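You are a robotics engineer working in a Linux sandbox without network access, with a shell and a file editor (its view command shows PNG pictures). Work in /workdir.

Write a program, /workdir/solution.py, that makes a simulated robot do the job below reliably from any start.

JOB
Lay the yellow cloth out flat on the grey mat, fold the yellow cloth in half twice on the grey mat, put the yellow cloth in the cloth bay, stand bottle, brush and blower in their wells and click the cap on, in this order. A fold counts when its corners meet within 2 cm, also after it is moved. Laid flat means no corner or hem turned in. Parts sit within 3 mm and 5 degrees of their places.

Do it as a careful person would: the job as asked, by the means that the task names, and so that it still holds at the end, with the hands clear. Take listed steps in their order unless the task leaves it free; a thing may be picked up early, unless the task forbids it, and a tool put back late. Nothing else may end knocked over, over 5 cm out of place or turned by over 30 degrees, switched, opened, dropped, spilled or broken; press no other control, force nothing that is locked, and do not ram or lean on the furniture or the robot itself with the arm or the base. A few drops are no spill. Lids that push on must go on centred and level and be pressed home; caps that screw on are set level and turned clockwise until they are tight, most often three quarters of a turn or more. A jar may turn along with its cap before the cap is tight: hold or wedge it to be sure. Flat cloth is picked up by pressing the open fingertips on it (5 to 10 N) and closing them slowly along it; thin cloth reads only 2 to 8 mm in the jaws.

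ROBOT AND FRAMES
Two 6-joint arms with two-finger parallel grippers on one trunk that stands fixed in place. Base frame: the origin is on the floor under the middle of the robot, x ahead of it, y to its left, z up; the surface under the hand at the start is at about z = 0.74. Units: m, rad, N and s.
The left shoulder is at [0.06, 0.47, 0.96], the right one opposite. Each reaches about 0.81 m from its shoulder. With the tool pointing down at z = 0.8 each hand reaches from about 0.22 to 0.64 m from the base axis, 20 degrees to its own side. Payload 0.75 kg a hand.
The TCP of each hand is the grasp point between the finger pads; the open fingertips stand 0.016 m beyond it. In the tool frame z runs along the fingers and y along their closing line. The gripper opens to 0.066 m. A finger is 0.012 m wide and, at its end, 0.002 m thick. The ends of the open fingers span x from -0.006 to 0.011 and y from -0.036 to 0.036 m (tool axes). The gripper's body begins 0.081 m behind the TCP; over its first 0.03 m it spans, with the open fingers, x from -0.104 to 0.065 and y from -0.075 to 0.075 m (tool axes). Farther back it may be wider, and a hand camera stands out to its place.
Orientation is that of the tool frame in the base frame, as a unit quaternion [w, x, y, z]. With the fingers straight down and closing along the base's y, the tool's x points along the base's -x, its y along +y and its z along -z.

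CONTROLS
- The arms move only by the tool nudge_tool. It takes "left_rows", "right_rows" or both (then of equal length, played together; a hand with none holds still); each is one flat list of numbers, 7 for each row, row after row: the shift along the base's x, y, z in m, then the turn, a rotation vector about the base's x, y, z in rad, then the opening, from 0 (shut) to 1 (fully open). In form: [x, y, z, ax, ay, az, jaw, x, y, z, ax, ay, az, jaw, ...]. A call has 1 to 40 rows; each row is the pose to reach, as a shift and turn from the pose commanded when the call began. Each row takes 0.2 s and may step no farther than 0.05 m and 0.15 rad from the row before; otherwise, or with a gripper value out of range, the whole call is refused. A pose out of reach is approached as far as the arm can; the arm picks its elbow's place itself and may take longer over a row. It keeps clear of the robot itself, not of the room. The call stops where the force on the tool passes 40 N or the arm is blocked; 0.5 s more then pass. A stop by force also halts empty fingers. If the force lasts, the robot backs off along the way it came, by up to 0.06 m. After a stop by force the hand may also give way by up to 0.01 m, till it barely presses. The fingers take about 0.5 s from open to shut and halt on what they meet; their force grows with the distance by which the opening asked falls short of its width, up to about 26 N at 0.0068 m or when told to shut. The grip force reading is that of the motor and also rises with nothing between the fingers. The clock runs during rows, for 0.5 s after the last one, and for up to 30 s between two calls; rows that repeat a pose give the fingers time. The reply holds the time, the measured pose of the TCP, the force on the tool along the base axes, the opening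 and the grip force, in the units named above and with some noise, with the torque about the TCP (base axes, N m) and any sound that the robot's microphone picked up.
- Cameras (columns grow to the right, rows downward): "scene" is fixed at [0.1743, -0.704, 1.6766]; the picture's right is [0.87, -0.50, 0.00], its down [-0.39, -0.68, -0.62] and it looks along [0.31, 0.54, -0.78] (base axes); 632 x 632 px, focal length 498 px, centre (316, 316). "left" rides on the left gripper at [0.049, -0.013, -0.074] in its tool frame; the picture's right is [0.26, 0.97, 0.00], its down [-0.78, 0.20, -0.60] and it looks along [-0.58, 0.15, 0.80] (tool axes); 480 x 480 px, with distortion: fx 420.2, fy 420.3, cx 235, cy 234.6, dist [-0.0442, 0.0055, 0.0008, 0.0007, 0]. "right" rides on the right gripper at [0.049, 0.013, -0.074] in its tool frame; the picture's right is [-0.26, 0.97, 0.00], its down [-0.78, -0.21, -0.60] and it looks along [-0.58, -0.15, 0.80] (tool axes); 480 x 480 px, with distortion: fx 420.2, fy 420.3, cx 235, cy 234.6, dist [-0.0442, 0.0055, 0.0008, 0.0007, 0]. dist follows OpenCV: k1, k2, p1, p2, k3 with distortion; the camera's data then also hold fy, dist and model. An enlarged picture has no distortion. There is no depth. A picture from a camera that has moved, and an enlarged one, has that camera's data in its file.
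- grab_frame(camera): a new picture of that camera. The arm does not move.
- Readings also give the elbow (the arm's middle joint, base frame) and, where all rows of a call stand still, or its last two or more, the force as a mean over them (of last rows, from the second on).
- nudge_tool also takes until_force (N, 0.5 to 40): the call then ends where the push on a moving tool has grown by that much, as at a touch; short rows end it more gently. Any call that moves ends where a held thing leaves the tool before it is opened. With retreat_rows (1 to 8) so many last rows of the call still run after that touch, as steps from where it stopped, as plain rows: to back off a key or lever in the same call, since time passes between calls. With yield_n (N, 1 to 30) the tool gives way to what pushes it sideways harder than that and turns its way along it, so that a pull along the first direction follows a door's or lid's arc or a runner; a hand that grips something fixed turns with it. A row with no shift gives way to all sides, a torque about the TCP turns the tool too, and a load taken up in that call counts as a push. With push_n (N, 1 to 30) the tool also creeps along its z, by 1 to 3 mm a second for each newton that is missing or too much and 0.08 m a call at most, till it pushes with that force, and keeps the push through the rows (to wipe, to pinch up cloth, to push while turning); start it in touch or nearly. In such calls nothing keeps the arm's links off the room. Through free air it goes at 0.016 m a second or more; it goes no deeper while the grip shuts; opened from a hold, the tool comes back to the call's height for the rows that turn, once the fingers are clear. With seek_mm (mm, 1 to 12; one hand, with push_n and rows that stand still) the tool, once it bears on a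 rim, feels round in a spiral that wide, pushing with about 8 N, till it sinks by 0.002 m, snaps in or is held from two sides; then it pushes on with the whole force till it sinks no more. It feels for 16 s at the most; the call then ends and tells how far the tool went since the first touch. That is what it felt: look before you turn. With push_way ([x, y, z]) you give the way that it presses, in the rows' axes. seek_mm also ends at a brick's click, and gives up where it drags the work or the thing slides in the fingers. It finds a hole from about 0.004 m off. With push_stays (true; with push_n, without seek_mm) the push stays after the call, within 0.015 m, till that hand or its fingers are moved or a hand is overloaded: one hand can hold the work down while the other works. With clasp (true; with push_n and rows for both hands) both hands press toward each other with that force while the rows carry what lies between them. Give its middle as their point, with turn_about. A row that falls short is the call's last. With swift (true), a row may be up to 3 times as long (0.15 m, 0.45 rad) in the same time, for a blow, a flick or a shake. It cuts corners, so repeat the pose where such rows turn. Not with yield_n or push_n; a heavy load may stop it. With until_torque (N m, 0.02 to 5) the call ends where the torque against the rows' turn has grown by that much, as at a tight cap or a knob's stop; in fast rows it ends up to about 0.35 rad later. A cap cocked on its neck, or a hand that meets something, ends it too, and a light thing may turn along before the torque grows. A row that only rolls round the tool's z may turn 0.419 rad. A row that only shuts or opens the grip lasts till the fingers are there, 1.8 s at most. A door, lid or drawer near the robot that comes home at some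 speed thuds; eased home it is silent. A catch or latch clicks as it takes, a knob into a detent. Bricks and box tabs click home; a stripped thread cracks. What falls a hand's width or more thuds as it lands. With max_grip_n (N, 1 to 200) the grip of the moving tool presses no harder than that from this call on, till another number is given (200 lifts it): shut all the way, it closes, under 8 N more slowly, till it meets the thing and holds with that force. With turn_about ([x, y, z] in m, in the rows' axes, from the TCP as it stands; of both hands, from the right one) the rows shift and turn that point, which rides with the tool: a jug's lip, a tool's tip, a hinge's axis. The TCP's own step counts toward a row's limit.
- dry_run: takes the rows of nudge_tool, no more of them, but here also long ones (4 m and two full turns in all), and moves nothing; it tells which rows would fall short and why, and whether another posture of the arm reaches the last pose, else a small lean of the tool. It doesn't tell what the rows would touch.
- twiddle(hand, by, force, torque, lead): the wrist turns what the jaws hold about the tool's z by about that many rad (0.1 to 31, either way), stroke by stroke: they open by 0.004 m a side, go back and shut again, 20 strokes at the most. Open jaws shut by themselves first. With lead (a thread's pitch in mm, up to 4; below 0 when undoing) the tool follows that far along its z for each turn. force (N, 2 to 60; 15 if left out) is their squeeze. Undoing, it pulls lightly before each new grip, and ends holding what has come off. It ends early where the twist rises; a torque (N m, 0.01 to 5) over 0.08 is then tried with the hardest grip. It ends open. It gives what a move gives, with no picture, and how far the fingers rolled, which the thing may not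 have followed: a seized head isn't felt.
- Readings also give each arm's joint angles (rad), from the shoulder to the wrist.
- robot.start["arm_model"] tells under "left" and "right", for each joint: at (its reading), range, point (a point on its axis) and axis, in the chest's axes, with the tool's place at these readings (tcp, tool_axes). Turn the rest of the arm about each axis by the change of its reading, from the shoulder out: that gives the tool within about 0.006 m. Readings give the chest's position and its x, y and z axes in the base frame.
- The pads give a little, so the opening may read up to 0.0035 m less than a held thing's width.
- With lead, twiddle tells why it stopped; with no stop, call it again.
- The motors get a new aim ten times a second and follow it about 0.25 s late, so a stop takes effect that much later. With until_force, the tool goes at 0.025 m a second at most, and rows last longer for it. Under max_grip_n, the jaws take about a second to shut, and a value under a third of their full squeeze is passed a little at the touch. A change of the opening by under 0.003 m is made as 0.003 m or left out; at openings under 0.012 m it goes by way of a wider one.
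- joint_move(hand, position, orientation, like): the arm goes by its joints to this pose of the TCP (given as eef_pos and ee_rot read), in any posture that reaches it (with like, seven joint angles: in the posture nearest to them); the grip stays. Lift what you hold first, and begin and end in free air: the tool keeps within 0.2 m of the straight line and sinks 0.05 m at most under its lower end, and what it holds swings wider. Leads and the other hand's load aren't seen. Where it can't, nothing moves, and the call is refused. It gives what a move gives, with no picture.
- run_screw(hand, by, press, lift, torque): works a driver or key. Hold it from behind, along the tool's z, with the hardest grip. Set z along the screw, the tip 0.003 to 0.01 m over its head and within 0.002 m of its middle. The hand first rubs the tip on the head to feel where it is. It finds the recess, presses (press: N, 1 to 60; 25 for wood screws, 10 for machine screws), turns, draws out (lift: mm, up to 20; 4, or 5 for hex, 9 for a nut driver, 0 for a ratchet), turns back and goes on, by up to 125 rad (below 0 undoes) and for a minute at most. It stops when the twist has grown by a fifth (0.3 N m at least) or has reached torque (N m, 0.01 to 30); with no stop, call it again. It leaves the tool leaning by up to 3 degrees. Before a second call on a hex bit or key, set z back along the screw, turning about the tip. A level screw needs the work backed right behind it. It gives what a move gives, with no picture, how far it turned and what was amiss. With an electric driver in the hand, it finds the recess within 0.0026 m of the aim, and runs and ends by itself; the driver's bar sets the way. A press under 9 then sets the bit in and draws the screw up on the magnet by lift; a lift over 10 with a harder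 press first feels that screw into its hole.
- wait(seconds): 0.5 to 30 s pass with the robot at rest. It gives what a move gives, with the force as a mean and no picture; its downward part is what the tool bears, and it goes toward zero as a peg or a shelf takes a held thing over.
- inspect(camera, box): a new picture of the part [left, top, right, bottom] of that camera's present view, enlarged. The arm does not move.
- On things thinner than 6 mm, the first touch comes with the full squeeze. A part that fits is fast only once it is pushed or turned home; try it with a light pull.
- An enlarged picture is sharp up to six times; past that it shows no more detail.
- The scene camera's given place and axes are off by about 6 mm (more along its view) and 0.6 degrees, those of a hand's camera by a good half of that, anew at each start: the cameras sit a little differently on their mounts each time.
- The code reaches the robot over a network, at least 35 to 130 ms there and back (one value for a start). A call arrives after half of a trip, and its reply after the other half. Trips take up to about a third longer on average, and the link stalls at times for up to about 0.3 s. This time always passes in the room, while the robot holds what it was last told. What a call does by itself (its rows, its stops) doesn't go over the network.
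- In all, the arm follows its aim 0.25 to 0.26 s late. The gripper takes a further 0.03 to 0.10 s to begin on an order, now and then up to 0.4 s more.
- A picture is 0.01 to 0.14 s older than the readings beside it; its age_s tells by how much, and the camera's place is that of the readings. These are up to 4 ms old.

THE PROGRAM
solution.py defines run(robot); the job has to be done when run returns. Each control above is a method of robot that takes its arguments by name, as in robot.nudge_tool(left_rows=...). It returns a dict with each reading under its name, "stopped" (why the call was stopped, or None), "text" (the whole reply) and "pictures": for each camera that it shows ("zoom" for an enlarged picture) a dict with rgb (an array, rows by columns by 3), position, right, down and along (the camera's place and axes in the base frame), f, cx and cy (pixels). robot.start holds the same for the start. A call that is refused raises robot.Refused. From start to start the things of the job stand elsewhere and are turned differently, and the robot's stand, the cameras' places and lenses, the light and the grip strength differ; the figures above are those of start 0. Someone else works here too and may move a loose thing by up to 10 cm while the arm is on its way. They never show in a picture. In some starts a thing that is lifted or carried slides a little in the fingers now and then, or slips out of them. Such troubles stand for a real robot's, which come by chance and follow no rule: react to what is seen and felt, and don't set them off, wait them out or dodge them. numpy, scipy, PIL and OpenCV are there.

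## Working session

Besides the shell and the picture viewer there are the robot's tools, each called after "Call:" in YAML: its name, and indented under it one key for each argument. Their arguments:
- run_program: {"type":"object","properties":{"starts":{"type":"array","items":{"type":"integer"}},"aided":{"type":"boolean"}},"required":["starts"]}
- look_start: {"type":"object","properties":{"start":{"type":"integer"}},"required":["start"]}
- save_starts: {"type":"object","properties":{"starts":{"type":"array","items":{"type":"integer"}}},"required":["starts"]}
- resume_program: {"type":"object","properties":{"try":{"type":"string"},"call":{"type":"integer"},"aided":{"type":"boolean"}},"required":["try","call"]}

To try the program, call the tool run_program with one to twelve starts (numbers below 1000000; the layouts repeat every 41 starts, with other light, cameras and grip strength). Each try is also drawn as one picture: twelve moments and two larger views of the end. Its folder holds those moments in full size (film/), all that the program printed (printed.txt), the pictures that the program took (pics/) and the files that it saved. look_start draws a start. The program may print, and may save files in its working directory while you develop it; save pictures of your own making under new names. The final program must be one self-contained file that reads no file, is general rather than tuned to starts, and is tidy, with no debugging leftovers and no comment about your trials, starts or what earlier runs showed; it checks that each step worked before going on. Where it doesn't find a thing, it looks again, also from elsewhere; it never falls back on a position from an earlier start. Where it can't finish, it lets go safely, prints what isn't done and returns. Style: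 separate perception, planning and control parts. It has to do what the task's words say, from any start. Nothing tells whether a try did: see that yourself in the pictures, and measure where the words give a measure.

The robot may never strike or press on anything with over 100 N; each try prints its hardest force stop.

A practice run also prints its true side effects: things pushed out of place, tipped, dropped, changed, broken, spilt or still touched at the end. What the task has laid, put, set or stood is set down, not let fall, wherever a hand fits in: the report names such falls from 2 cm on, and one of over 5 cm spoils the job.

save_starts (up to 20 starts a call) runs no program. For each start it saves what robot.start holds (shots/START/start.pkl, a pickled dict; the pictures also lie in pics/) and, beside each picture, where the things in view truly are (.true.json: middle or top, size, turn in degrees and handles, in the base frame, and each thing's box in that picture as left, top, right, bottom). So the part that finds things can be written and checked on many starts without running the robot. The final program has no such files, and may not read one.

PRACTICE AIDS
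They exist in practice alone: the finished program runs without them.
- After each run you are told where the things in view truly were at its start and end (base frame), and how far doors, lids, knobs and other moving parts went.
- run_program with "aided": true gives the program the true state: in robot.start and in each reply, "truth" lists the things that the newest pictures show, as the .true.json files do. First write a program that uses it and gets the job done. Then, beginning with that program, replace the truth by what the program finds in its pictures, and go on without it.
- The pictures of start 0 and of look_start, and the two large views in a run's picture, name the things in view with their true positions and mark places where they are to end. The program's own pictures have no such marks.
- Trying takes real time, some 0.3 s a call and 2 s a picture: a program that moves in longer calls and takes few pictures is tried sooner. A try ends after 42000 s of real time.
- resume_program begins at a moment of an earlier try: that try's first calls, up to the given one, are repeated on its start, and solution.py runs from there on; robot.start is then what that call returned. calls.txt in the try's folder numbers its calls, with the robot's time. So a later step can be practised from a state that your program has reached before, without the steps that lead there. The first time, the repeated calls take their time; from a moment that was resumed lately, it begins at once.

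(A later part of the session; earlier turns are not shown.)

```bash
cd /workdir; cat src/o_parts.py src/l_plan_parts.py
```

```text
# ======================================================================================================
# Control: the parts
# ======================================================================================================
class PartWork:
    """Finds the parts, moves them out of the cloth's way, and seats them; all with the right hand."""
    SQUEEZE = {"bottle": 16, "brush": 14, "blower": 7, "cap": 14}
    # Where a missing part is looked for: x and y in the case's frame, and the swing of the view.
    SEARCH = [(-0.13, -0.12, -0.9), (-0.13, 0.1, 0.9), (-0.14, 0.0, 0.0), (0.05, 0.0, 0.0), (0.0, 0.25, 0.3), (0.0, -0.22, -0.3),
              (0.2, 0.0, 0.0), (-0.1, 0.4, 0.5)]

    def __init__(self, rig, views):
        self.rig, self.room, self.calibration = rig, rig.room, rig.calibration
        self.held = None  # the pose of the part in the hand, in the tool's frame
        self.seated = []
        self.heard_before = 0  # how many sounds had been heard before a part was last taken
        self.overview = [Sight(view, self.calibration) for view in views if view.camera == "right"][:4]
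        for name in ("blower", "bottle", "brush", "cap"):
            part = locate_part(name, self.overview, self.room)
            if part is not None:
                self.room.parts[name] = part
                for sight in self.overview:
                    sight.hide(part)

    # ------------------------------------------------------------------------------------------ looking
    def sights(self, views, name):
        return [Sight(view, self.calibration, [part for part in self.room.parts.values() if part.name != name]) for view in views]

    def look_at(self, name, target, distance, **how):
        return self.sights(self.rig.sight({"right": target}, distance, **how), name)

    def search(self, name):
        """Look for a part where it last was, then all round the case."""
        last = self.room.parts.get(name)
        looks = [(self.calibration.case([x, y, TABLE]), swing) for x, y, swing in self.SEARCH]
        for target, swing in ([] if last is None else [(at_height(last.middle, TABLE), 0.0)]) + looks:
            sights = self.look_at(name, target, 0.34, swing=swing, tilt=-0.2)
            part = locate_part(name, sights, self.room) if sights else None
            if part is not None:
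                self.room.parts[name] = part
                return part
        self.room.parts.pop(name, None)
        raise Failed(f"the {name} is not to be seen")

    def examine(self, name):
        """The part as a close look shows it; the cap's open end is told from its darkness."""
        part = self.room.parts.get(name) or self.search(name)
        for _ in range(3):
            swings = [0.0]
            if name == "cap" and part.lying:
                swings = [wrap(bearing(way * part.axis) - bearing(part.middle - SHOULDER["right"])) for way in (1, -1)]
            sights = [sight for swing in swings for sight in
                      self.look_at(name, part.middle, 0.2, swing=np.clip(swing, -2.5, 2.5), tilt=0.15 if len(swings) > 1 else -0.2)]
            seen = locate_part(name, sights, self.room, part) if sights else part
            if seen is not None and (norm(seen.middle - part.middle) < 0.03 or name != "cap"):
                self.room.parts[name] = right_way_round(sights, seen, self.room.case) if name == "cap" else seen
                return self.room.parts[name]
            part = self.room.parts[name] = seen or self.search(name)
        raise Failed(f"the {name} does not stay in its place")

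    # ------------------------------------------------------------------------------------------- moving
    def go_over(self, pose, **options):
        self.rig.travel({"right": self.rig.arm("right").joints(pose)}, hold=1, **options)

    def holds(self, part):
        give = 0.014 if part.name == "blower" else 0.004
        return 2 * part.radii[1] - give < self.rig.opening["right"] < 2 * part.radii[1] + 0.003

    def pick(self, grip):
        """Look once more from over the part, take it and lift it."""
        rig, name = self.rig, grip.part.name
        self.go_over(grip.backed(grip.pose), jaws={"right": grip.opening / JAW_SPAN})
        part = follow_part(self.sights([rig.learn("right")], name), grip.part)
        if part is None:
            raise Failed(f"the {name} is no longer there")
        self.room.parts[name], grip = part, grip.on(part)
        rig.settle({"right": grip.backed(grip.pose)}, 0.003, 1)
        near = grip.pose.shifted(-0.004 * grip.pose.r[:, 2])
        stopped = rig.glide({"right": [near]}, 0.07)
        if stopped or rig.tool("right").gap(near)[0] > 0.007:
            rig.glide({"right": [grip.backed(grip.pose)]}, 0.07)
            raise Failed(f"something is in the way of the fingers at the {name}")
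        rig.settle({"right": grip.pose}, 0.001, 2)
        rig.grip({"right": 0.0}, 1, max_grip_n=self.SQUEEZE[name])
        tool = rig.tool("right")
        held = tool.inv() @ part.pose
        planned = grip.pose.inv() @ part.pose
        self.held = Pose([held.p[0], 0.0, held.p[2]], planned.r)
        if not self.holds(part):
            self.let_go(grip)
            raise Failed(f"the grip missed the {name}")
        del self.room.parts[name]
        self.look_in_hand(part, False)
        rig.load["right"] = np.column_stack([self.held(part.hull()), np.zeros(len(part.hull()))])
        rig.glide({"right": [tool.shifted((BAY_FLOOR + CARRY - part.bottom) * UP)]}, 0.08)

    def look_in_hand(self, part, lifted=True):
        """Measure how the part sits in the fingers and, over the wells, where the case is."""
        if not self.holds(part):
            raise Failed(f"the {part.name} has slipped out")
        tool = self.rig.tool("right")
        part, (sight,) = Part(part.name, tool @ self.held), self.sights([self.rig.look("right")], part.name)
        if self.room.pushed_case and norm(self.room.case.inv()(part.middle)[:2] - [0.128, 0]) < 0.08:
            sight.hide(part)
            self.room.pushed_case = follow_case(sight, self.room.case) or self.room.case
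        self.held = tool.inv() @ held_part(sight, part, tool, lifted).pose

    def let_go(self, grip):
        rig = self.rig
        self.room.parts[grip.part.name] = Part(grip.part.name, rig.tool("right") @ self.held)
        self.held = rig.load["right"] = None
        rig.grip({"right": grip.opening / JAW_SPAN}, 2, max_grip_n=200)
        rig.withdraw(["right"], grip.reach)

    def move(self, part, places):
        """Take a part to the first of the places that the arm can; a seat is felt into."""
        rig = self.rig
        plan = plan_move(self.room, rig.joints, part, places)
        if plan is None:
            return None
        grip, place, pose = plan
        self.pick(grip)
        try:
            self.go_over(aligned(pose, self.held, place).shifted(CARRY * UP), speed=0.15)
            self.look_in_hand(part)
            rig.glide({"right": [aligned(pose, self.held, place).shifted(LIFT * UP)]}, 0.08)
            self.look_in_hand(part)
            self.lower(place, pose)
        except Failed:
            self.set_aside(grip)
            raise
        self.let_go(grip)
        return place

    def lower(self, place, pose):
        rig = self.rig
        if place.bottom > BOARD_TOP + 0.002:
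            return self.sink(place.name, pose)
        pose = aligned(pose, self.held, place)
        rig.glide({"right": [pose.shifted(0.006 * UP)]}, 0.06)
        rig.settle({"right": pose.shifted(0.004 * UP)}, 0.002, 1)
        rig.glide({"right": [pose.shifted(-0.002 * UP)]}, 0.025)

    def sink(self, name, pose):
        """Lower the held part into its well, or the cap over the nozzle; where it lands on the rim, look and try again."""
        rig, rim = self.rig, RIM_HEIGHTS[name]
        for x, y in 0.0015 * np.array([(0, 0), (0, 0), (1, 0), (-1, 0), (0, 1), (0, -1)]):
            seat = seat_of(self.room, name)
            pose = aligned(pose, self.held, seat).shifted([x, y, 0])
            rig.glide({"right": [pose.shifted((rim + 0.007) * UP)]}, 0.04)
            rig.settle({"right": pose.shifted((rim + 0.004) * UP)}, 0.0006, 3)
            rig.glide({"right": [pose.shifted((rim - 0.009) * UP)]}, 0.02)
            if rig.tool("right").p[2] < pose.p[2] + rim - 0.005:
                rig.glide({"right": [pose.shifted(-0.002 * UP)]}, 0.03)
                self.look_in_hand(seat)
                if (rig.tool("right") @ self.held).p[2] < seat.pose.p[2] + 0.009:
                    return
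            rig.glide({"right": [aligned(pose, self.held, seat).shifted(LIFT * UP)]}, 0.04)
            self.look_in_hand(seat)
        raise Failed(f"the {name} does not go in")

    def set_aside(self, grip):
        """After a failure: set what is still in the fingers down at a bare place, and let go."""
        rig, part = self.rig, grip.part
        if rig.opening["right"] > 0.003:
            tool = rig.tool("right")
            now = Part(part.name, tool @ self.held)
            rig.glide({"right": [tool.shifted(max(0.002, BAY_FLOOR + CARRY - now.bottom) * UP)]}, 0.06)
            yaws = (None,) if abs(now.axis[2]) > 0.7 else (bearing(now.axis),)
            poses = [aligned(tool, self.held, place) for place in parking_places(self.room, part, self.overview, yaws)]
            pose = next((pose for pose in poses if grip.cost(self.room, pose, rig.joints) is not None), grip.pose)
            self.go_over(pose.shifted(CARRY * UP), speed=0.15)
            rig.glide({"right": [pose.shifted(-0.002 * UP)]}, 0.05)
            self.let_go(grip)
        else:
            self.held = rig.load["right"] = None
            rig.grip({"right": 1.0}, 1, max_grip_n=200)

    # --------------------------------------------------------------------------------------------- steps
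    def park(self, part):
        """Stand a part at a bare place; if no grip allows that, lay it down so that one will."""
        yaws = tuple(bearing(self.calibration.case.r[:, 0]) + np.array([0.5, -0.5, 0.25, -0.25, 0.0]) * np.pi)
        if not (self.move(part, parking_places(self.room, part, self.overview)[:8])
                or self.move(part, parking_places(self.room, part, self.overview, yaws)[:20])):
            raise Failed(f"the {part.name} is out of reach")

    def clear_the_way(self):
        for name in PROFILES:
            for _ in range(5):
                try:
                    if not in_the_way(self.room, self.room.parts.get(name) or self.search(name)):
                        break
                    part = self.examine(name)
                    if in_the_way(self.room, part):
                        self.park(part)
                except Failed as trouble:
                    print("clearing the way:", trouble)

    def press_cap(self, turn, push):
        """Press on the cap with the shut fingertips. Gives whether it was heard to snap home."""
        rig, top = self.rig, seat_of(self.room, "cap").pose([0, 0, PROFILES["cap"][-1][0]])
        pose = Pose(top - turn @ TIP, turn)
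        if rig.tool("right").gap(pose)[0] > 0.05:
            self.go_over(pose.shifted(0.04 * UP), jaws={"right": 0.0})
        else:
            rig.glide({"right": [pose.shifted(0.03 * UP)]}, 0.08)
        rig.glide({"right": [pose.shifted(0.02 * UP)]}, 0.04, jaws={"right": 0.0}, hold=2)
        rig.settle({"right": pose.shifted(0.012 * UP)}, 0.001, 3)
        rig.glide({"right": [pose.shifted(0.001 * UP)]}, 0.02)
        if rig.tool("right").p[2] > pose.p[2] + 0.0055:  # it sits cocked, and a light touch may right it
            push = 6
        rig.grip({"right": 0.0}, 12, push_n=push, push_way=[0, 0, -1])
        rig.send({"right": [(height * UP, LEVEL, 0.0) for height in np.linspace(0.012, 0.03 + push / 1000, 5)]})
        return any("snap" in sound for sound in rig.sounds[self.heard_before:])

    def click_cap(self):
        """Press the cap until it snaps. Gives whether it is then seen on the bottle."""
        turn = self.rig.tool("right").r
        for push in (25, 30, 30, 30):
            snapped = self.press_cap(turn, push)
            if not self.sits("cap", 0.004 if snapped else 0.012):
                return False
            if snapped:
                return True
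        print("the cap was not heard to click")
        return self.sits("cap")

    def sits(self, name, within=0.004):
        """Whether a look shows the part home in its seat."""
        seat = seat_of(self.room, name)
        sights = self.look_at(name, seat.middle, 0.2, tilt=0.25)
        case = sights and follow_case(sights[0], self.room.case, 0.008)
        if case:
            self.room.pushed_case = case
        else:
            self.find_case()
        seat = seat_of(self.room, name)
        seen = fit_edges(sights, seat, SEATED_PLAY) if sights and match(sights, seat) > 0.3 else None
        return seen is not None and norm(seen.middle - seat.middle) < within

    def find_case(self):
        """Measure where the case is now; the parts in its wells go with it."""
        room = self.room
        last = room.pushed_case = room.case
        for distance, y, swing in ((0.3, 0.0, 0.0), (0.4, 0.0, -0.4), (0.4, 0.12, 0.0), (0.4, -0.12, 0.0)):
            for sight in self.look_at(None, last([0.128, y, CASE_TOP]), distance, tilt=0.0, swing=swing):
                case = locate_case(sight, last) or follow_case(sight, last, 0.01)
                if case:
                    room.pushed_case = case
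                    room.parts.update({name: seat_of(room, name) for name in self.seated})
                    return
        raise Failed("the case is not to be seen")

    def seat(self, name):
        """Bring a part to its seat, by way of standing it up if need be."""
        troubled = False
        for _ in range(8):
            try:
                if troubled:
                    self.find_case()
                part = self.examine(name)
                if not part.upright:
                    self.park(part)
                    continue
                self.heard_before = len(self.rig.sounds)
                if not self.move(part, [seat_of(self.room, name)]):
                    raise Failed(f"the {name} is out of reach")
                if self.click_cap() if name == "cap" else self.sits(name):
                    self.seated.append(name)
                    return
            except Failed as trouble:
                print(f"seating the {name}:", trouble)
                troubled = True
        raise Failed(f"the {name} is not in its place")
# ======================================================================================================
# Planning: moving the parts
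# ======================================================================================================
# How far from its foot a part is gripped: from straight over its top, and from the side.
GRIP_HEIGHTS = {"bottle": (0.034, 0.042), "brush": (0.03, 0.036), "blower": (0.03, 0.03), "cap": (0.008, 0.015)}
# How far over its seat a part meets the rim of its well, and the cap the bottle's collar.
RIM_HEIGHTS = {"bottle": 0.024, "brush": 0.024, "blower": 0.024, "cap": 0.012}
LIFT = 0.038  # from where a part is let down
CARRY = 0.072  # how high it travels: clear of the case even if it slides down in the fingers
SPINS = np.arange(0, 2 * np.pi, np.pi / 12)


class Grip:
    """The right hand's fingers on both sides of a part. They point to its foot, but for `pitch` from the direction `side`."""

    def __init__(self, part, side, pitch, flip=1):
        along, across = -np.cos(pitch) * part.axis - np.sin(pitch) * side, flip * np.cross(part.axis, side)
        turn = np.column_stack([np.cross(across, along), across, along])
        self.part, self.side, self.pitch, self.flip = part, side, pitch, flip
        self.opening = 2 * part.radius + 0.016
        point = part.pose([0, 0, GRIP_HEIGHTS[part.name][pitch > 0]])
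        room_below = point[2] - part.bottom - 0.0015 - np.abs(turn[2, :2]) @ [0.0055, self.opening / 2]
        self.depth = min(0.018, room_below / -along[2]) if pitch > 0 else 0.0  # of the fingertips beyond the part's axis
        self.pose = Pose(point + self.depth * along - turn @ TIP, turn)
        self.reach = 0.055 if pitch > 0 else part.length - GRIP_HEIGHTS[part.name][0] + 0.015  # from where it is approached

    def backed(self, pose):
        return pose.shifted(-self.reach * pose.r[:, 2])

    def on(self, part):
        """The same grip on the part as it is now seen."""
        return Grip(part, unit(self.side - (self.side @ part.axis) * part.axis), self.pitch, self.flip)

    def cost(self, room, pose, joints):
        """How awkward it is to take hold or to let go with the tool there; None if it cannot be done."""
        skip = (self.part.name,)
        q = room.admits("right", pose, self.opening, 0.002, joints, skip=skip)
        if q is None or any(room.admits("right", other, self.opening, 0.003, joints, skip=skip) is None
                            for other in (self.backed(pose), pose.towards(self.backed(pose), 0.5), pose.shifted(CARRY * UP))):
            return None
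        tight = max(0, 1 - room.clearance("right", q, self.opening, skip) / 0.012)
        return 2 * tight + 0.15 * abs(q[3]) + 0.1 * abs(q[5]) + 2 * max(0, abs(q[5]) - 2.3, abs(q[3]) - 2.0) + 2 * max(0, 0.6 - q[4])


def grips_on(part, attitude):
    """The grips with which a part can be brought to stand ("up") or to lie ("down")."""
    if part.upright:
        return [Grip(part, heading(spin), 0.0) for spin in SPINS]
    if part.lying:
        sides = [rot_exp(roll * part.axis) @ unit(UP - part.axis[2] * part.axis) for roll in (0, 0.15, -0.15, 0.3, -0.3)]
        pitches = (0.8, 0.65, 0.95) if attitude == "up" else (1.57, 1.3, 1.85, 2.1)
        return [grip for how in product(sides, pitches, (1, -1)) for grip in [Grip(part, *how)] if grip.depth > 0.005]
    return [Grip(part, heading(spin), 2.35, flip) for spin in SPINS[::2] for flip in (1, -1)] if attitude == "down" else []


def aligned(tool, held, place):
    """The tool's pose, turned as little as can be, that brings a part held at `held` (tool frame) to a place."""
    now = tool @ held
    swing = np.cross(now.r[:, 2], place.axis)
    turn = rot_exp(unit(swing) * np.arctan2(norm(swing), now.r[:, 2] @ place.axis)) @ now.r
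    return Pose(place.pose.p, turn) @ held.inv()


def plan_move(room, joints, part, places):
    """The best grip, and the place (the first that will do) with the tool's pose there; or None."""
    grips = grips_on(part, "up" if places[0].upright else "down") if places else []
    grips = [(cost + abs(grip.pitch - grips[0].pitch) + 4 * abs(grip.pose.r[2, 1]), grip)
             for grip in grips for cost in [grip.cost(room, grip.pose, joints)] if cost is not None]
    for place in places:
        options = []
        for cost, grip in sorted(grips, key=lambda option: option[0])[:1 if part.upright else 3]:
            for side in map(heading, SPINS) if place.upright else [UP]:
                turn = Grip(place, side, grip.pitch, grip.flip).pose.r
                pose = Pose(place.pose.p - turn @ grip.pose.inv()(part.pose.p), turn)
                more = grip.cost(room, pose, joints)
                if more is not None:
                    options.append((cost + more + 0.1 * grip.pose.gap(pose)[1], grip, place, pose))
        if options:
            return min(options, key=lambda option: option[0])[1:]
    return None


def in_the_way(room, part):
    """Whether a part is where the cloth, or a hand that holds it, has to go."""
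    points = part.pose(part.hull())
    margin = 0.08 if points[:, 2].max() > TABLE + 0.05 else 0.015
    return bool(box_distance(room.calibration.mat.inv()(points), (-MAT_HALF, MAT_HALF) * 2, 1.0).min() < margin
                or box_distance(room.case.inv()(points), (-0.1, 0.16, -0.1, 0.2), 1.0).min() < 0)


def parking_places(room, part, sights, yaws=(None,)):
    """Bare places beside the case for a part to stand at, or to lie at with these bearings; the best first."""
    case, options = room.case, []
    spots = [(-0.143, y) for y in np.arange(-0.105, 0.05, 0.015)] if yaws == (None,) else []
    for x, y in spots + list(product(np.arange(-0.16, 0.0, 0.025), (-0.175, -0.2, -0.225))):
        for yaw in yaws:
            place = Part.resting(part.name, case, case([x, y, 0]), yaw)
            points = place.pose(place.hull())
            gap = min([other.distance(points).min() for other in room.parts.values() if other.name != part.name] + [0.05])
            on_board = place.bottom > TABLE + 0.004
            ground = at_height(np.vstack([points, circle(*place.middle[:2], 0.025, 0, 12)[:0 if on_board else 12]]), place.bottom)
            if (gap > 0.02 and not in_the_way(room, place) and is_bare(sights, ground)
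                    and (on_board or box_distance(case.inv()(points), BOARD_BOX, 1.0).min() > 0.008)):
                options.append((0.3 * norm(place.middle - part.middle) - 3 * gap + max(0, x + 0.11) + 2 * max(0, 0.3 - place.middle[0]), place))
    return [place for _, place in sorted(options, key=lambda option: option[0])]


def seat_of(room, name):
    """The part as it sits when the job is done."""
    x, y, _ = WELLS["bottle" if name == "cap" else name]
    return Part(name, Pose(room.case([x, y, BAY_FLOOR + (CAP_SEAT if name == "cap" else 0)]), np.eye(3)))
```

```bash
cd /workdir; cat src/a_head.py; grep -n -A12 Traceback runs/052_start3/log.txt | cut -c1-220 | tail -30; tail -5 runs/052_start7/log.txt | cut -c1-250
```

```text
"""Pack the screen cleaning kit: spread and fold the cloth, stow it, stand the parts, click the cap on.

The file has five parts: the known shapes, kinematics, perception, planning, and control with the job itself.
All poses are true poses in a frame whose table top is z = TABLE; the arms' readings are mapped into it by a
calibration that the program makes from its own pictures.
"""
from copy import copy
from itertools import islice, permutations, product, tee

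import cv2
import numpy as np
from scipy import ndimage
from scipy.optimize import least_squares
from scipy.spatial.transform import Rotation

HANDS = ("left", "right")
UP = np.array([0.0, 0.0, 1.0])

# ======================================================================================================
# Known shapes (m)
# ======================================================================================================
TABLE = 0.74
BOARD_TOP = 0.748
BAY_FLOOR = 0.752
CASE_TOP = 0.776
MAT_HALF = 0.2
CLOTH_SIDE = 0.315
STRIP_WIDTH = 0.153  # of the cloth folded once
LEAFLET_HALF, LEAFLET_LEAN, LEAFLET_TOP = 0.21, 0.35, TABLE + 0.27
PLATFORM_FRONT, PLATFORM_TOP = 0.21, 0.835  # the robot's own platform
# In the case's frame the origin is the middle of the cloth bay and x points to the wells.
BOARD_BOX = (-0.176, 0.164, -0.13, 0.13)
CASE_BOX = (-0.102, 0.160, -0.103, 0.103)
BAY_HALF = 0.099
BLOCK_BOX = (0.099, 0.157, -0.1, 0.1)
WELLS = {"bottle": (0.128, 0.062, 0.0168), "brush": (0.128, 0.004, 0.0103), "blower": (0.128, -0.058, 0.0208)}
# The parts are solids of revolution. Rings from the foot up: height, radius, and the colour from there to the next ring.
PROFILES = {
    "bottle": [(0, 0.0148, "white"), (0.0015, 0.016, "white"), (0.03, 0.016, "teal"), (0.0665, 0.016, "white"),
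               (0.073, 0.016, "white"), (0.0792, 0.0128, "white"), (0.0793, 0.0092, "white"), (0.0913, 0.0092, "white"),
               (0.0914, 0.006, "white"), (0.098, 0.006, "white"), (0.1025, 0.003, None)],
    "brush": [(0, 0.0084, "red"), (0.0012, 0.0095, "red"), (0.0474, 0.0095, "steel"), (0.0576, 0.0089, "bristle"),
              (0.0785, 0.0118, "bristle"), (0.084, 0.008, None)],
    "blower": [(0, 0.018, "black"), (0.0025, 0.02, "black"), (0.044, 0.02, "black"), (0.056, 0.017, "black"),
               (0.066, 0.0067, "orange"), (0.076, 0.0043, "orange"), (0.1, 0.002, None)],
    "cap": [(0, 0.012, "teal"), (0.028, 0.012, None)]}
CAP_SEAT = 0.0792  # the height of the cap's rim on the bottle

JAW_SPAN = 0.066
TIP = np.array([0.004, 0.0, 0.016])  # middle of the fingertips in the tool frame
# Outline of the open +y finger as its camera sees it: inner edge, tip, outer edge.
FINGER = np.array([[-0.0211, 0.0379, -0.0455], [-0.0002, 0.0323, 0.0143], [0.0094, 0.0323, 0.0143],
                   [0.0094, 0.0347, 0.0143], [0.0186, 0.0533, -0.0305]])


class Failed(Exception):
    """A step could not be done."""
[473 613] case ([0, 0], [0, 0])
[475 616] examined cap [-144, 30] err [0.2, 0.1, -0.3] tilt 0 seen 0.2
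[475 616] seat raised Failed('the cap is not in its place')
[475 616] STOPPED the cap is not in its place
[475 616] FAILED parts None None
```

```bash
cd /workdir; grep -n -B3 -A14 -i "TypeError" runs/052_start3/*.txt | cut -c1-200 | head -40; grep -n "cap" runs/052_start7/log.txt | cut -c1-200 | head -20; cat src/k_plan.py
```

```text
runs/052_start3/log.txt-106-[300 479] stretched 352 {'r': (2, 13, [461, -153, 844], 0.0028), 'l': (0, 21, [457, 197, 815], 0.0028)}
runs/052_start3/log.txt-107-[301 481] carried {'r': (2, 12, [421, -192, 752], 0.0028), 'l': (0, 20, [423, 150, 771], 0.0028)} ([[415, 158, 788], [501, 46, 741], [421, -202, 747], [427, -27, 741]], 0.3
runs/052_start3/log.txt-108-[303 485] released ([[411, 179, 754], [501, 46, 741], [424, -203, 741], [427, -27, 741]], 0.34)
runs/052_start3/log.txt:109:[303 485] spread raised TypeError('only length-1 arrays can be converted to Python scalars')
runs/052_start3/log.txt:110:[303 485] ERR [('job.py', 4), ('jobs.py', 63), ('q_job.py', 57), ('q_job.py', 30), ('n_cloth.py', 324)] TypeError('only length-1 arrays can be converted to Python scalars')
--
runs/052_start3/printed.txt-5-[372] F2 max 23 near-far [0, 15, 8] sheet [159, 175, 172, 156] 13 excess 22 248
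runs/052_start3/printed.txt-6-the cloth: the second fold is uneven
runs/052_start3/printed.txt-7-spreading: no second corner is in reach
runs/052_start3/printed.txt:8:[485] ERR [('job.py', 4), ('jobs.py', 63), ('q_job.py', 57), ('q_job.py', 30), ('n_cloth.py', 324)] TypeError('only length-1 arrays can be converted to Python scalars')
runs/052_start3/printed.txt-9-real 3624
136:[447 579] examined cap [-144, 30] err [0.0, 0.2, -0.3] tilt 0 seen 0.2
138:[451 584] examined cap [-144, 30] err [-0.0, 0.3, -0.3] tilt 0 seen 0.2
140:[455 589] examined cap [-144, 30] err [0.2, 0.4, -0.3] tilt 0 seen 0.1
142:[459 594] examined cap [-144, 30] err [0.2, 0.1, -0.3] tilt 0 seen 0.2
144:[463 600] examined cap [-144, 30] err [0.1, 0.2, -0.2] tilt 0 seen 0.1
146:[467 605] examined cap [-144, 30] err [0.1, 0.1, -0.3] tilt 0 seen 0.2
148:[471 610] examined cap [-144, 30] err [0.3, 0.3, -0.3] tilt 0 seen 0.2
150:[475 616] examined cap [-144, 30] err [0.2, 0.1, -0.3] tilt 0 seen 0.2
151:[475 616] seat raised Failed('the cap is not in its place')
152:[475 616] STOPPED the cap is not in its place
# ======================================================================================================
# Planning: the room and paths through it
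# ======================================================================================================
ARM_GAP = 0.03
LEAST_WRIST_BEND = 0.3  # nearer to straight, the wrist would have to spin
LEVEL = np.zeros(3)
AHEAD, LEFTWARD = heading(0), heading(np.pi / 2)


def finger_points(opening):
    """Points on the edges of both fingers, in the tool frame."""
    tip = np.array([[-0.001, 0, 0.0155], [0.010, 0, 0.0155], [0.010, 0.003, 0.0155], [-0.001, 0.003, 0.0155]])
    root = np.array([[-0.022, 0.005, -0.046], [0.022, 0.005, -0.046], [0.022, 0.027, -0.046], [-0.022, 0.027, -0.046]])
    edges = np.linspace(tip, root, 7)
    points = np.vstack([edges.reshape(-1, 3), (edges[:, 2] + edges[:, 3]) / 2]) + [0, opening / 2, 0]
    return np.vstack([points, points * [1, -1, 1]])


class Room:
    """What the arms must keep clear of: the table, the platform, the case, the leaflet and the loose parts."""

    def __init__(self, calibration):
        self.calibration = calibration
        self.parts, self.bay_filled = {}, False
        self.pushed_case = None  # the case's frame, once it has been touched
        self.leaflet, self.leaflet_half = calibration.mat @ Pose([MAT_HALF - 0.075, 0, 0], np.eye(3)), 0.36

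    @property
    def case(self):
        return self.pushed_case or self.calibration.case

    def on_table(self, point):
        """Whether a point is over the part of the table that the job's things can be on."""
        x, y, _ = self.calibration.case.inv()(point)
        before_leaflet = self.leaflet.inv()(point)[0] < 0 or abs(self.leaflet.inv()(point)[1]) > self.leaflet_half
        return bool(-0.225 < x < 0.32 and -0.36 < y < 0.8 and before_leaflet)

    def distance(self, points, skip=()):
        """How far points are from all but the table."""
        in_case, (x, y, z) = self.case.inv()(points), self.leaflet.inv()(points).T
        before = (z - TABLE) * np.sin(LEAFLET_LEAN) - x * np.cos(LEAFLET_LEAN)
        gaps = [np.maximum(before, np.maximum(z - LEAFLET_TOP, np.abs(y) - self.leaflet_half))]
        if "case" not in skip:
            to_wall = BAY_HALF - np.abs(in_case[:, :2]).max(1)
            outside = np.minimum(box_distance(in_case, CASE_BOX, CASE_TOP), box_distance(in_case, BOARD_BOX, BOARD_TOP))
            gaps.append(np.where((to_wall > 0) & (not self.bay_filled), np.hypot(to_wall, np.maximum(z - CASE_TOP, 0)), outside))
        gaps += [part.distance(points) for name, part in self.parts.items() if name not in skip]
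        return np.min(gaps, 0)

    def clearance(self, hand, q, opening=JAW_SPAN, skip=(), load=None):
        """The arm's least gap to the room; its fingers may touch the table. `load`: balls in the tool frame."""
        arm = self.calibration.arm[hand]
        tool = arm.tool(q)
        centres, radii = (column[FINGER_BALLS:-10] for column in robot_balls(arm, q))
        gaps = [np.minimum(self.distance(centres, skip), centres[:, 2] - TABLE) - radii,
                box_distance(centres, (-1, PLATFORM_FRONT - 0.03, -1, 1), PLATFORM_TOP) - radii,
                self.distance(tool(finger_points(opening)), skip)]
        if load is not None:
            gaps.append(self.distance(tool(load[:, :3]), skip) - load[:, 3])
        return min(gap.min() for gap in gaps)

    def arms_apart(self, joints):
        (a, a_radii), (b, b_radii) = (robot_balls(self.calibration.arm[hand], joints[hand]) for hand in HANDS)
        return (norm(a[:, None] - b[None]) - a_radii[:, None] - b_radii[None]).min()

    def admits(self, hand, pose, opening, margin=0.01, joints=None, **options):
        """The joint readings for a pose that is well within reach and clear, also of the other arm's `joints`."""
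        arm = self.calibration.arm[hand]
        q = arm.joints(pose)
        farther = pose.shifted(0.016 * unit(at_height(pose.p - SHOULDER[hand], 0)))
        if q is None or q[4] < LEAST_WRIST_BEND or arm.joints(farther) is None:
            return None
        if joints is not None and self.arms_apart({**joints, hand: q}) < ARM_GAP:
            return None
        return q if self.clearance(hand, q, opening, **options) >= margin else None


def straight_path(arm, q, poses, counts=None):
    """Joint readings that take the tool from q along straight lines through the poses, or None."""
    path, last = [q], arm.tool(q)
    for k, pose in enumerate(poses):
        count = counts[k] if counts else steps_between(last, pose)
        for t in np.arange(1, count + 1) / count:
            q = arm.joints(last.towards(pose, t), path[-1])
            if q is None or np.abs(q - path[-1]).max() > 0.6:
                return None
            path.append(q)
        last = pose


def steps_between(a, b):
    shift, turn = a.gap(b)
    return int(max(shift / 0.015, turn / 0.06)) + 1


def joint_path(q, goal):
    return np.linspace(q, goal, int(np.abs(goal - q).max() / 0.04) + 2)


def stretch_paths(paths):
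    """Resample the hands' paths to one length."""
    count = max(len(path) for path in paths.values())
    return {hand: resample(path, np.linspace(0, len(path) - 1, count)) for hand, path in paths.items()}


def resample(path, places):
    return np.column_stack([np.interp(places, np.arange(len(path)), column) for column in np.transpose(path)])


def free_paths(room, hand, q, goal, opening, load=None):
    """Paths from q to the goal's joints that keep clear of the room, the shortest first."""
    arm = room.calibration.arm[hand]
    ends = [room.clearance(hand, end, opening, load=load) for end in (q, goal)]
    low = min(arm.tool(end).p[2] for end in (q, goal))
    for height in (0.0, 0.87, 0.93, 1.0, 1.07, 1.14):
        legs = []
        for end in (q, goal):
            pose = arm.tool(end)
            inward = unit(at_height(SHOULDER[hand] - pose.p, 0)) * max(0, height - pose.p[2])
            options = (straight_path(arm, end, [Pose(at_height(pose.p + share * inward, max(pose.p[2], height)), pose.r)])
                       for share in (0, 0.3, 0.7))
            legs.append(next((leg for leg in options if leg is not None), None))
        if legs[0] is None or legs[1] is None:
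            continue
        across = joint_path(legs[0][-1], legs[1][-1])
        tight = [(legs[0], min(ends[0], 0.02) - 0.004), (across, min(*ends, 0.035) - 0.003),
                 (legs[1], min(ends[1], 0.02) - 0.004)]
        if (all(room.clearance(hand, step, opening, load=load) >= margin for leg, margin in tight for step in leg)
                and all(arm.tool(step).p[2] >= max(min(low, 0.9) - 0.01, 0.83) for step in across)):
            yield np.vstack([legs[0], across[1:], legs[1][-2::-1]])


def looking_pose(hand, target, turn, distance):
    """The tool pose with this turn whose camera has the target in the free middle of its picture."""
    mount = CAMERA_MOUNT[hand]
    sight = turn @ mount.r @ unit([-0.03 * SIDE[hand], -0.14, 1])
    return Pose(target - distance * sight - turn @ mount.p, turn)


def plan_view(room, hand, target, distance, joints=None, swing=0.0, tilt=-0.3, roll=0.0, load=None):
    """Joint readings from which the hand's camera sees the target, as nearly as asked as the arm can; or None."""
    options = sorted(((abs(more) + 0.6 * abs(turn) + 5 * nearer, more, turn, nearer) for nearer in (0, 0.06, 0.12)
                      for more in (0, -0.15, 0.15, 0.3, 0.45, 0.6, 0.8, 1.0) for turn in (0, 0.4, -0.4, 0.9, -0.9)))
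    for _, more, turn, nearer in options:
        facing = bearing(target - SHOULDER[hand]) + swing + turn
        pose = looking_pose(hand, target, tool_turn(facing, tilt + more, roll), max(distance - nearer, 0.17))
        q = room.admits(hand, pose, JAW_SPAN, 0.035, joints, load=load)
        if q is not None and pose.p[2] > TABLE + 0.06:
            return q
    return None


def resting_joints(room, hand):
    return room.calibration.arm[hand].joints(Pose([0.36, -0.42 * SIDE[hand], 1.07], tool_turn(0.0)))
```

```bash
cd /workdir; cat dev/devrun.py | head -150; cat dev/heap4.py; cat dev/story.py
```

```text
"""logging harness around src"""
import sys,time,traceback; sys.path.insert(0,'/workdir/dev')
from exp import *
import lib
class Log:
    def __init__(s,robot):
        s.robot=robot; s.truth={}; s.L=[]; s.t0=time.time(); s.f=open('log.txt','w'); s.g=open('trace.txt','w'); s.clock=0; s.n=0; s.stage='start'; s.rig=None; s.events=[]
        s.note(robot.start)
        for n in ('nudge_tool','wait','grab_frame','inspect'):
            def wrapf(f):
                def g(**k):
                    r=f(**k); s.n+=1; s.note(r); s.trace(k,r); return r
                return g
            setattr(robot,n,wrapf(getattr(robot,n)))
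        look=Rig.look
        def look2(rig,cam,box=None):
            v=look(rig,cam,box); s.L.append(dict(v=v,stage=s.stage,n=s.n,clock=s.clock,truth=dict(s.truth))); return v
        Rig.look=look2
    def note(s,r):
        s.clock=r.get('clock',s.clock)
        for t in r.get('truth') or []: s.truth[t['name']]=t
        if r.get('stopped'): s.p('STOP',r['stopped'])
        for k in r:
            if 'sound' in k or 'hear' in k: s.p('SOUND',k,r[k])
        if any(x in r.get('text','') for x in ('click','thud','sound','heard')): s.p('TEXT',[l for l in r['text'].split('\n') if any(x in l for x in ('click','thud','sound','heard'))],[k for k in r if not k.startswith(('left','right'))])
    def trace(s,k,r):
        if 'left_wrist_force' in r: print(s.n,'%.1f'%s.clock,{a:(len(b)//7 if a.endswith('rows') else b) for a,b in k.items()},*[(h[0],r3(r[h+'_eef_pos']),[round(x) for x in r[h+'_wrist_force']],r[h+'_opening']) for h in HANDS],r.get('stopped') or '',file=s.g,flush=True)
    def p(s,*a): print('[%d %.0f]'%(s.n,s.clock),' '.join(map(str,a)).replace('np.float64','').replace('np.True_','True').replace('np.False_','False'),file=s.f,flush=True)
    def P(s,*a): s.p(*a); print('[%.0f]'%s.clock,*a)
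    def mine(s,p): return s.rig.calibration.case(np.array(p)-np.r_[s.bay,0])
    def cloth(s):
        t=s.truth['yellow cloth']; return s.mine(t['own_corners']),t['lies_open']
    def wrap(s,cls,name,after=None,before=None):
        f=getattr(cls,name)
        def g(self,*a,**k):
            if before: before(self,*a,**k)
            try: r=f(self,*a,**k)
            except Exception as e: s.p(name,'raised',repr(e)); raise
            if after: after(self,r,*a,**k)
            return r
        setattr(cls,name,g)
    def zoom(s,c,r=.3):
        v=s.scene; px=v.project(c); h=min(r*v.focal[0]/norm(c-v.pose.p),315); px=np.clip(px,h,631-h)
        return s.rig.look('scene',[px[0]-h,px[1]-h,px[0]+h,px[1]+h])
    def save(s):
        out=[]
        for e in s.L:
            d=e['v'].__dict__.copy(); d['pose']=(d['pose'].p,d['pose'].r); d['read']=(d['read'].p,d['read'].r); d['rgb']=cv2.imencode('.png',d['rgb'])[1].tobytes()
            out.append({**{k:v for k,v in e.items() if k!='v'},'view':d})
        cal=s.rig.calibration; lf=s.rig.room.leaflet
        pickle.dump(dict(L=out,cal=(cal.rough,cal.errors,cal.covariance),bay=getattr(s,'bay',None),events=s.events,leaflet=(lf.p,lf.r)),open('dev.pkl','wb'))
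        print('real',round(time.time()-s.t0))
def load_dev(run):
    D=pickle.load(open(f'/workdir/runs/{run}/dev.pkl','rb'))
    cal=Calibration(D['cal'][0][:3],D['cal'][0][3:]); cal.adopt(D['cal'][1]); cal.covariance=D['cal'][2]; D['cal']=cal
    for e in D['L']:
        v=View.__new__(View); v.__dict__.update(e['view']); v.pose=Pose(*v.pose); v.read=Pose(*v.read); v.rgb=cv2.imdecode(np.frombuffer(v.rgb,np.uint8),1); e['v']=v
    D['mine']=lambda p: cal.case(np.array(p)-np.r_[D['bay'],0])
    return D
def dev_start(d,rig,parts=True):
    d.rig=rig; d.bay=np.array(d.truth['cloth bay']['top'][:2]); d.views=views=survey(rig); cal=rig.calibration
    d.scene=[v for v in views if v.camera=='scene'][0]; lf=rig.room.leaflet
    d.p('doubt',[round(cal.doubt(h,cal.mat([0,.1*-SIDE[h],.78]))*1000,1) for h in HANDS],len(views),len(cal.sightings),'leaflet',r3(cal.mat.inv()(lf.p)),round(np.degrees(bearing(lf.r[:,0]))))
    if parts: true_parts(d)
def true_shape(C):
    """side lengths, skew in degrees, heights"""
    K=C[np.argsort([bearing(c-C.mean(0)) for c in C])]; D=norm((K[:2]-K[2:])[:,:2])
    return 'sides',r3(norm((K-np.roll(K,-1,0))[:,:2])),'skew %.1f'%np.degrees((D[0]-D[1])/CLOTH_SIDE/2**.5),'z',r3(K[:,2]-TABLE),'at',r3(C.mean(0)[:2])
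def watch_cloth(d):
    def state(): C,o=d.cloth(); return r3(C),o
    def held(w): 
        C=d.cloth()[0]; return {h[0]:(int(norm(C-w.rig.tip(h)).argmin()),r3(norm(C-w.rig.tip(h)).min()),r3(w.rig.tip(h)),w.rig.opening[h]) for h in w.held}
    d.held=held
    def after_outline(w,o,*a,**k):
        C,op=d.cloth(); d.events.append(dict(kind='outline',stage=d.stage,n=d.n,points=o.points,known=o.known,centre=o.centre,area=o.area,C=C,open=op,tips=[(t.index,t.point,t.out,t.angles) for t in o.tips]))
        if d.stage=='spread' and o.area>.7*CLOTH_SIDE**2: d.p('outline area %.2f'%(o.area/CLOTH_SIDE**2),'open',op,*true_shape(C))
        else: d.p('outline area %.2f'%(o.area/CLOTH_SIDE**2),state(),[(round(t.score,2),int(norm(C-t.point).argmin()),r3(norm((C-t.point)[:,:2]).min())) for t in o.tips if t.score>.2])
        if d.stage!='spread':
            sh=Sheet(o); d.p('   sheet',r3(sh.sides),'ragged',r3(sh.ragged),'blunt',r3(sh.blunt))
    d.wrap(ClothWork,'outline',after_outline)
    d.wrap(Square,'faults',lambda q,r,a:d.p('   square support %.2f skew %.1f'%(q.support,np.degrees(q.skew)),'corners',r3(q.lack[::16]),'faults',{int(k):r3(q.lack[k]) for k in r}))
    d.wrap(ClothWork,'pinch',lambda w,r,*a,**k:d.p('pinched',held(w),state()),lambda w,holds,jaws,*a,**k:d.p('pinch',{h[0]:(r3(x.tip),round(x.facing,2),round(norm(x.lean),2),jaws[h]) for h,x in holds.items()}))
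    d.wrap(ClothWork,'carry',lambda w,r,*a,**k:d.p('carried',held(w),state()))
    d.wrap(ClothWork,'stretch',lambda w,r,*a,**k:d.p('stretched',r3(r),held(w)))
    d.wrap(ClothWork,'release',lambda w,r,*a,**k:d.p('released',state()))
    def laid(w,r,*a,**k): d.p('ACT spread_once',{a:round(float(b),3) for a,b in getattr(w,'v',{}).items()}); w.v={}
    d.wrap(ClothWork,'spread_once',laid)
    d.wrap(ClothWork,'draw',lambda w,r,o,q,m:d.p('ACT draw',r3((m-q.pose.p)[:2])))
    d.wrap(ClothWork,'unskew',lambda w,r,o,q,s:d.p('ACT unskew %.1f'%np.degrees(s)))
    d.wrap(ClothWork,'stroke',None,lambda w,S:d.p('stroke',{h[0]:(r3(a.tip[:2]),r3(b.tip[:2]),round(norm(a.lean),2)) for h,(a,b) in S.items()}))
    d.wrap(ClothWork,'pinch_edge',lambda w,r,*a,**k:d.p('pinched',held(w),state()),lambda w,*a:d.p('pinch edge',state()))
    d.wrap(ClothWork,'scoop',lambda w,r,h,s,k:(d.p('scooped',h,r3(w.rig.tip(h)),w.rig.opening[h],state()),w.rig.look(h)))
    def hang(rig,r,*a,**k):
        if d.work.held: d.p('hang',held(d.work),state()); d.zoom(np.mean([rig.tip(h) for h in d.work.held],0)-.1*UP,.27)
    d.wrap(Rig,'wait',hang)
def misses(C):
    D=norm(C[:,None]-C[None]); return r3(D[np.triu_indices(4,1)])

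def dev_resume(d,rig,run):
    """take the calibration of an earlier try"""
    d.rig=rig
    if isinstance(run,int): cal=load_cal(run); d.bay=cal.bay; pic=pickle.load(open(f'/workdir/dev/cal_{run}.pkl','rb'))[4]; lf=None
    else: D=load_dev(run); cal=D['cal']; d.bay=D['bay']; lf=Pose(*D['leaflet']); pic=pickle.load(open(f'/workdir/shots/{int(run.split("start")[1])}/start.pkl','rb'))['pictures']['scene']
    rig.calibration=cal; rig.room=Room(cal); d.scene=rig.view('scene',pic)
    for h in HANDS:
        if d.robot.start[h+'_grasp_force']>5: rig.jaw[h]=0.
    if lf is not None: rig.room.leaflet,rig.room.leaflet_half=lf,LEAFLET_HALF+.02
    rig.look('scene'); true_parts(d)
    if not isinstance(run,int): cal.grey=mat_grey([e['v'] for e in D['L'] if e['stage']=='start'][:12],cal)
def watch_parts(d):
    def true(n):
        t=d.truth.get(FULL[n]); 
        return (d.mine(t['centre']),round(t['tilt'],1)) if t else (np.zeros(3),None)
    def err(part): c,tilt=true(part.name); return 'err',(np.round((part.middle-c)*1e4)/10).tolist(),'tilt',tilt,'seen',round(np.degrees(np.arccos(np.clip(part.axis[2],-1,1))),1)
    d.perr=err
    def case_err(w):
        t=d.truth['cloth bay']; c=d.mine(t['top']); return r3((w.room.case.p-c)[:2]),r3((c-w.calibration.case.p)[:2])
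    d.wrap(PartWork,'examine',lambda w,r,n:d.p('examined',n,r3(w.calibration.case.inv()(r.middle)[:2]),*err(r)))
    d.wrap(PartWork,'search',lambda w,r,n:d.P('searched',n,*err(r)))
    d.wrap(PartWork,'pick',lambda w,r,g:d.p('picked',g.part.name,'pitch',g.pitch,'opening',w.rig.opening['right'],w.rig.reply['right_grasp_force'],'held',r3(w.held.p)))
    d.wrap(PartWork,'look_in_hand',lambda w,r,p,lifted=True:d.p('in hand' if lifted else 'gripped','case',case_err(w),(np.round(w.held.p*1e4)/10).tolist(),*err(Part(p.name,w.rig.tool('right')@w.held))))
    d.wrap(PartWork,'let_go',lambda w,r,g:d.p('let go',g.part.name,r3(w.calibration.case.inv()(w.room.parts[g.part.name].pose.p))))
    d.wrap(PartWork,'sits',lambda w,r,n,*a:d.P('sits',n,r,'true',(np.round((true(n)[0]-seat_of(w.room,n).middle)*1e4)/10).tolist(),true(n)[1]))
    d.wrap(PartWork,'find_case',lambda w,r:d.p('case',case_err(w)))
    d.wrap(PartWork,'press_cap'); d.wrap(PartWork,'sink'); d.wrap(PartWork,'set_aside')
import sys,re; sys.path.insert(0,'/workdir/dev')
from devrun import *
T=[];N=[]
for p in sorted(glob.glob('/workdir/runs/049_start*')+glob.glob('/workdir/runs/05[12]_start*')):
    run=p.split('/')[-1]; log=open(p+'/log.txt').read()
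    m=re.search(r"\[(\d+) \d+\] carried \{'r': \((\d), \d+, (\[.*?\])",log)
    if not m or m[2]!='0': continue
    D=load_dev(run); e=[e for e in D['events'] if e['kind']=='outline' and e['n']>int(m[1])][0]; C=e['C']; held=at_height(np.array(eval(m[3]))/1000,TABLE); out=[]
    pick=re.search(r"pinched \{'r'.*?'l': \((\d), (\d+)",log)
    for t in e['tips']:
        t=Tip(*t); k=norm((C-t.point)[:,:2]).argmin(); dd=norm((C-t.point)[:,:2]).min()
        if t.score>.1 and norm(t.point-held)>.13: out.append('%s%s s%.1f d%d b%.0f'%(k,'' if dd<.025 else '?',t.score,1000*norm(t.point-held),np.degrees(bearing(t.point-held))))
    print(run.replace('start',''),'->',pick[1],pick[2],'|',' | '.join(out))
    V=[x['v'] for x in D['L'] if x['n']<=e['n'] and x['v'].camera=='left'][-1]; c=held+.19*LEFTWARD+.03*AHEAD
    g=ground_grid(c[:2]-.2,(400,400),.001,TABLE+.005); img=sample(V.rgb,V.project(g),0)[::-1,::-1].copy()
    for k,x in enumerate(C):
        u=(399-(x[:2]-c[:2]+.2)*1000).astype(int); cv2.putText(img,str(k),(int(u[1])-4,int(u[0])+5),0,.8,(255,0,0),2)
    T.append(img); N.append(run.replace('start',''))
montage(T,'/tmp/a.png',7,260,N)
import sys,re
for a in sys.argv[1:]:
    run=a.split(':')[0].replace('_','_start'); lo,hi=[float(x) for x in (a.split(':')+['0','9999'])[1:3]] if a.count(':')==2 else (0,9999)
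    print('==',a); line=''
    for l in open(f'/workdir/runs/{run}/log.txt'):
        m=re.match(r'\[(\d+) (\d+)\] +(.*)',l)
        if not m or not lo<=float(m[2])<=hi: continue
        t,s=m[2],m[3]
        if s.startswith('pinched'): line+=' pinch '+' '.join('%s%s@%s/%.1f'%(h,c,dd,float(o)*1000) for h,c,dd,o in re.findall(r"'(\w)': \((\d), (\d+), \[.*?\], ([\d.]+)\)",s))
        elif s.startswith('stretched'): line+=' str '+s.split()[1]
        elif s.startswith('outline'):
            m2=re.match(r'outline area ([\d.]+) open ([\d.]+) sides (\[.*?\]) skew (\S+) z (\[.*?\])',s)
            line+=f'\n {t}: A{m2[1]} sk{m2[4]} z{m2[5]}'.replace(', ',',') if m2 else f'\n {t}: A'+s.split()[2]
        elif s.startswith('square'): line+=' '+re.sub(r'square support ([\d.]+) skew (\S+) corners (\[.*?\]) faults (.*)',r'sup\1 q\2 \3 \4',s).replace(', ',',').replace(': ',':')
        elif s.startswith('true corners'): line+=' T'+str([int(b) for a_,b in re.findall(r'\((-?\d+), (\d+)\)',s)]).replace(' ','')
        elif s.startswith('ears'): line+=' E'+s[5:].replace("'",'').replace(', ',',')
        elif s.startswith(('F1','F2','BAY')): line+=' '+s.replace(', ',',')
        elif s.startswith('ACT'): line+=' => '+('lay'+(' FLIP' if "'flip': 1" in s else '' if 'flip' in s else ' (opposite)') if 'spread_once' in s else s[4:].split(' lean')[0])
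        elif s.startswith(('spreading','STOP','FAILED')): line+=' !!'+s[:60]
    print(line[1:])
```

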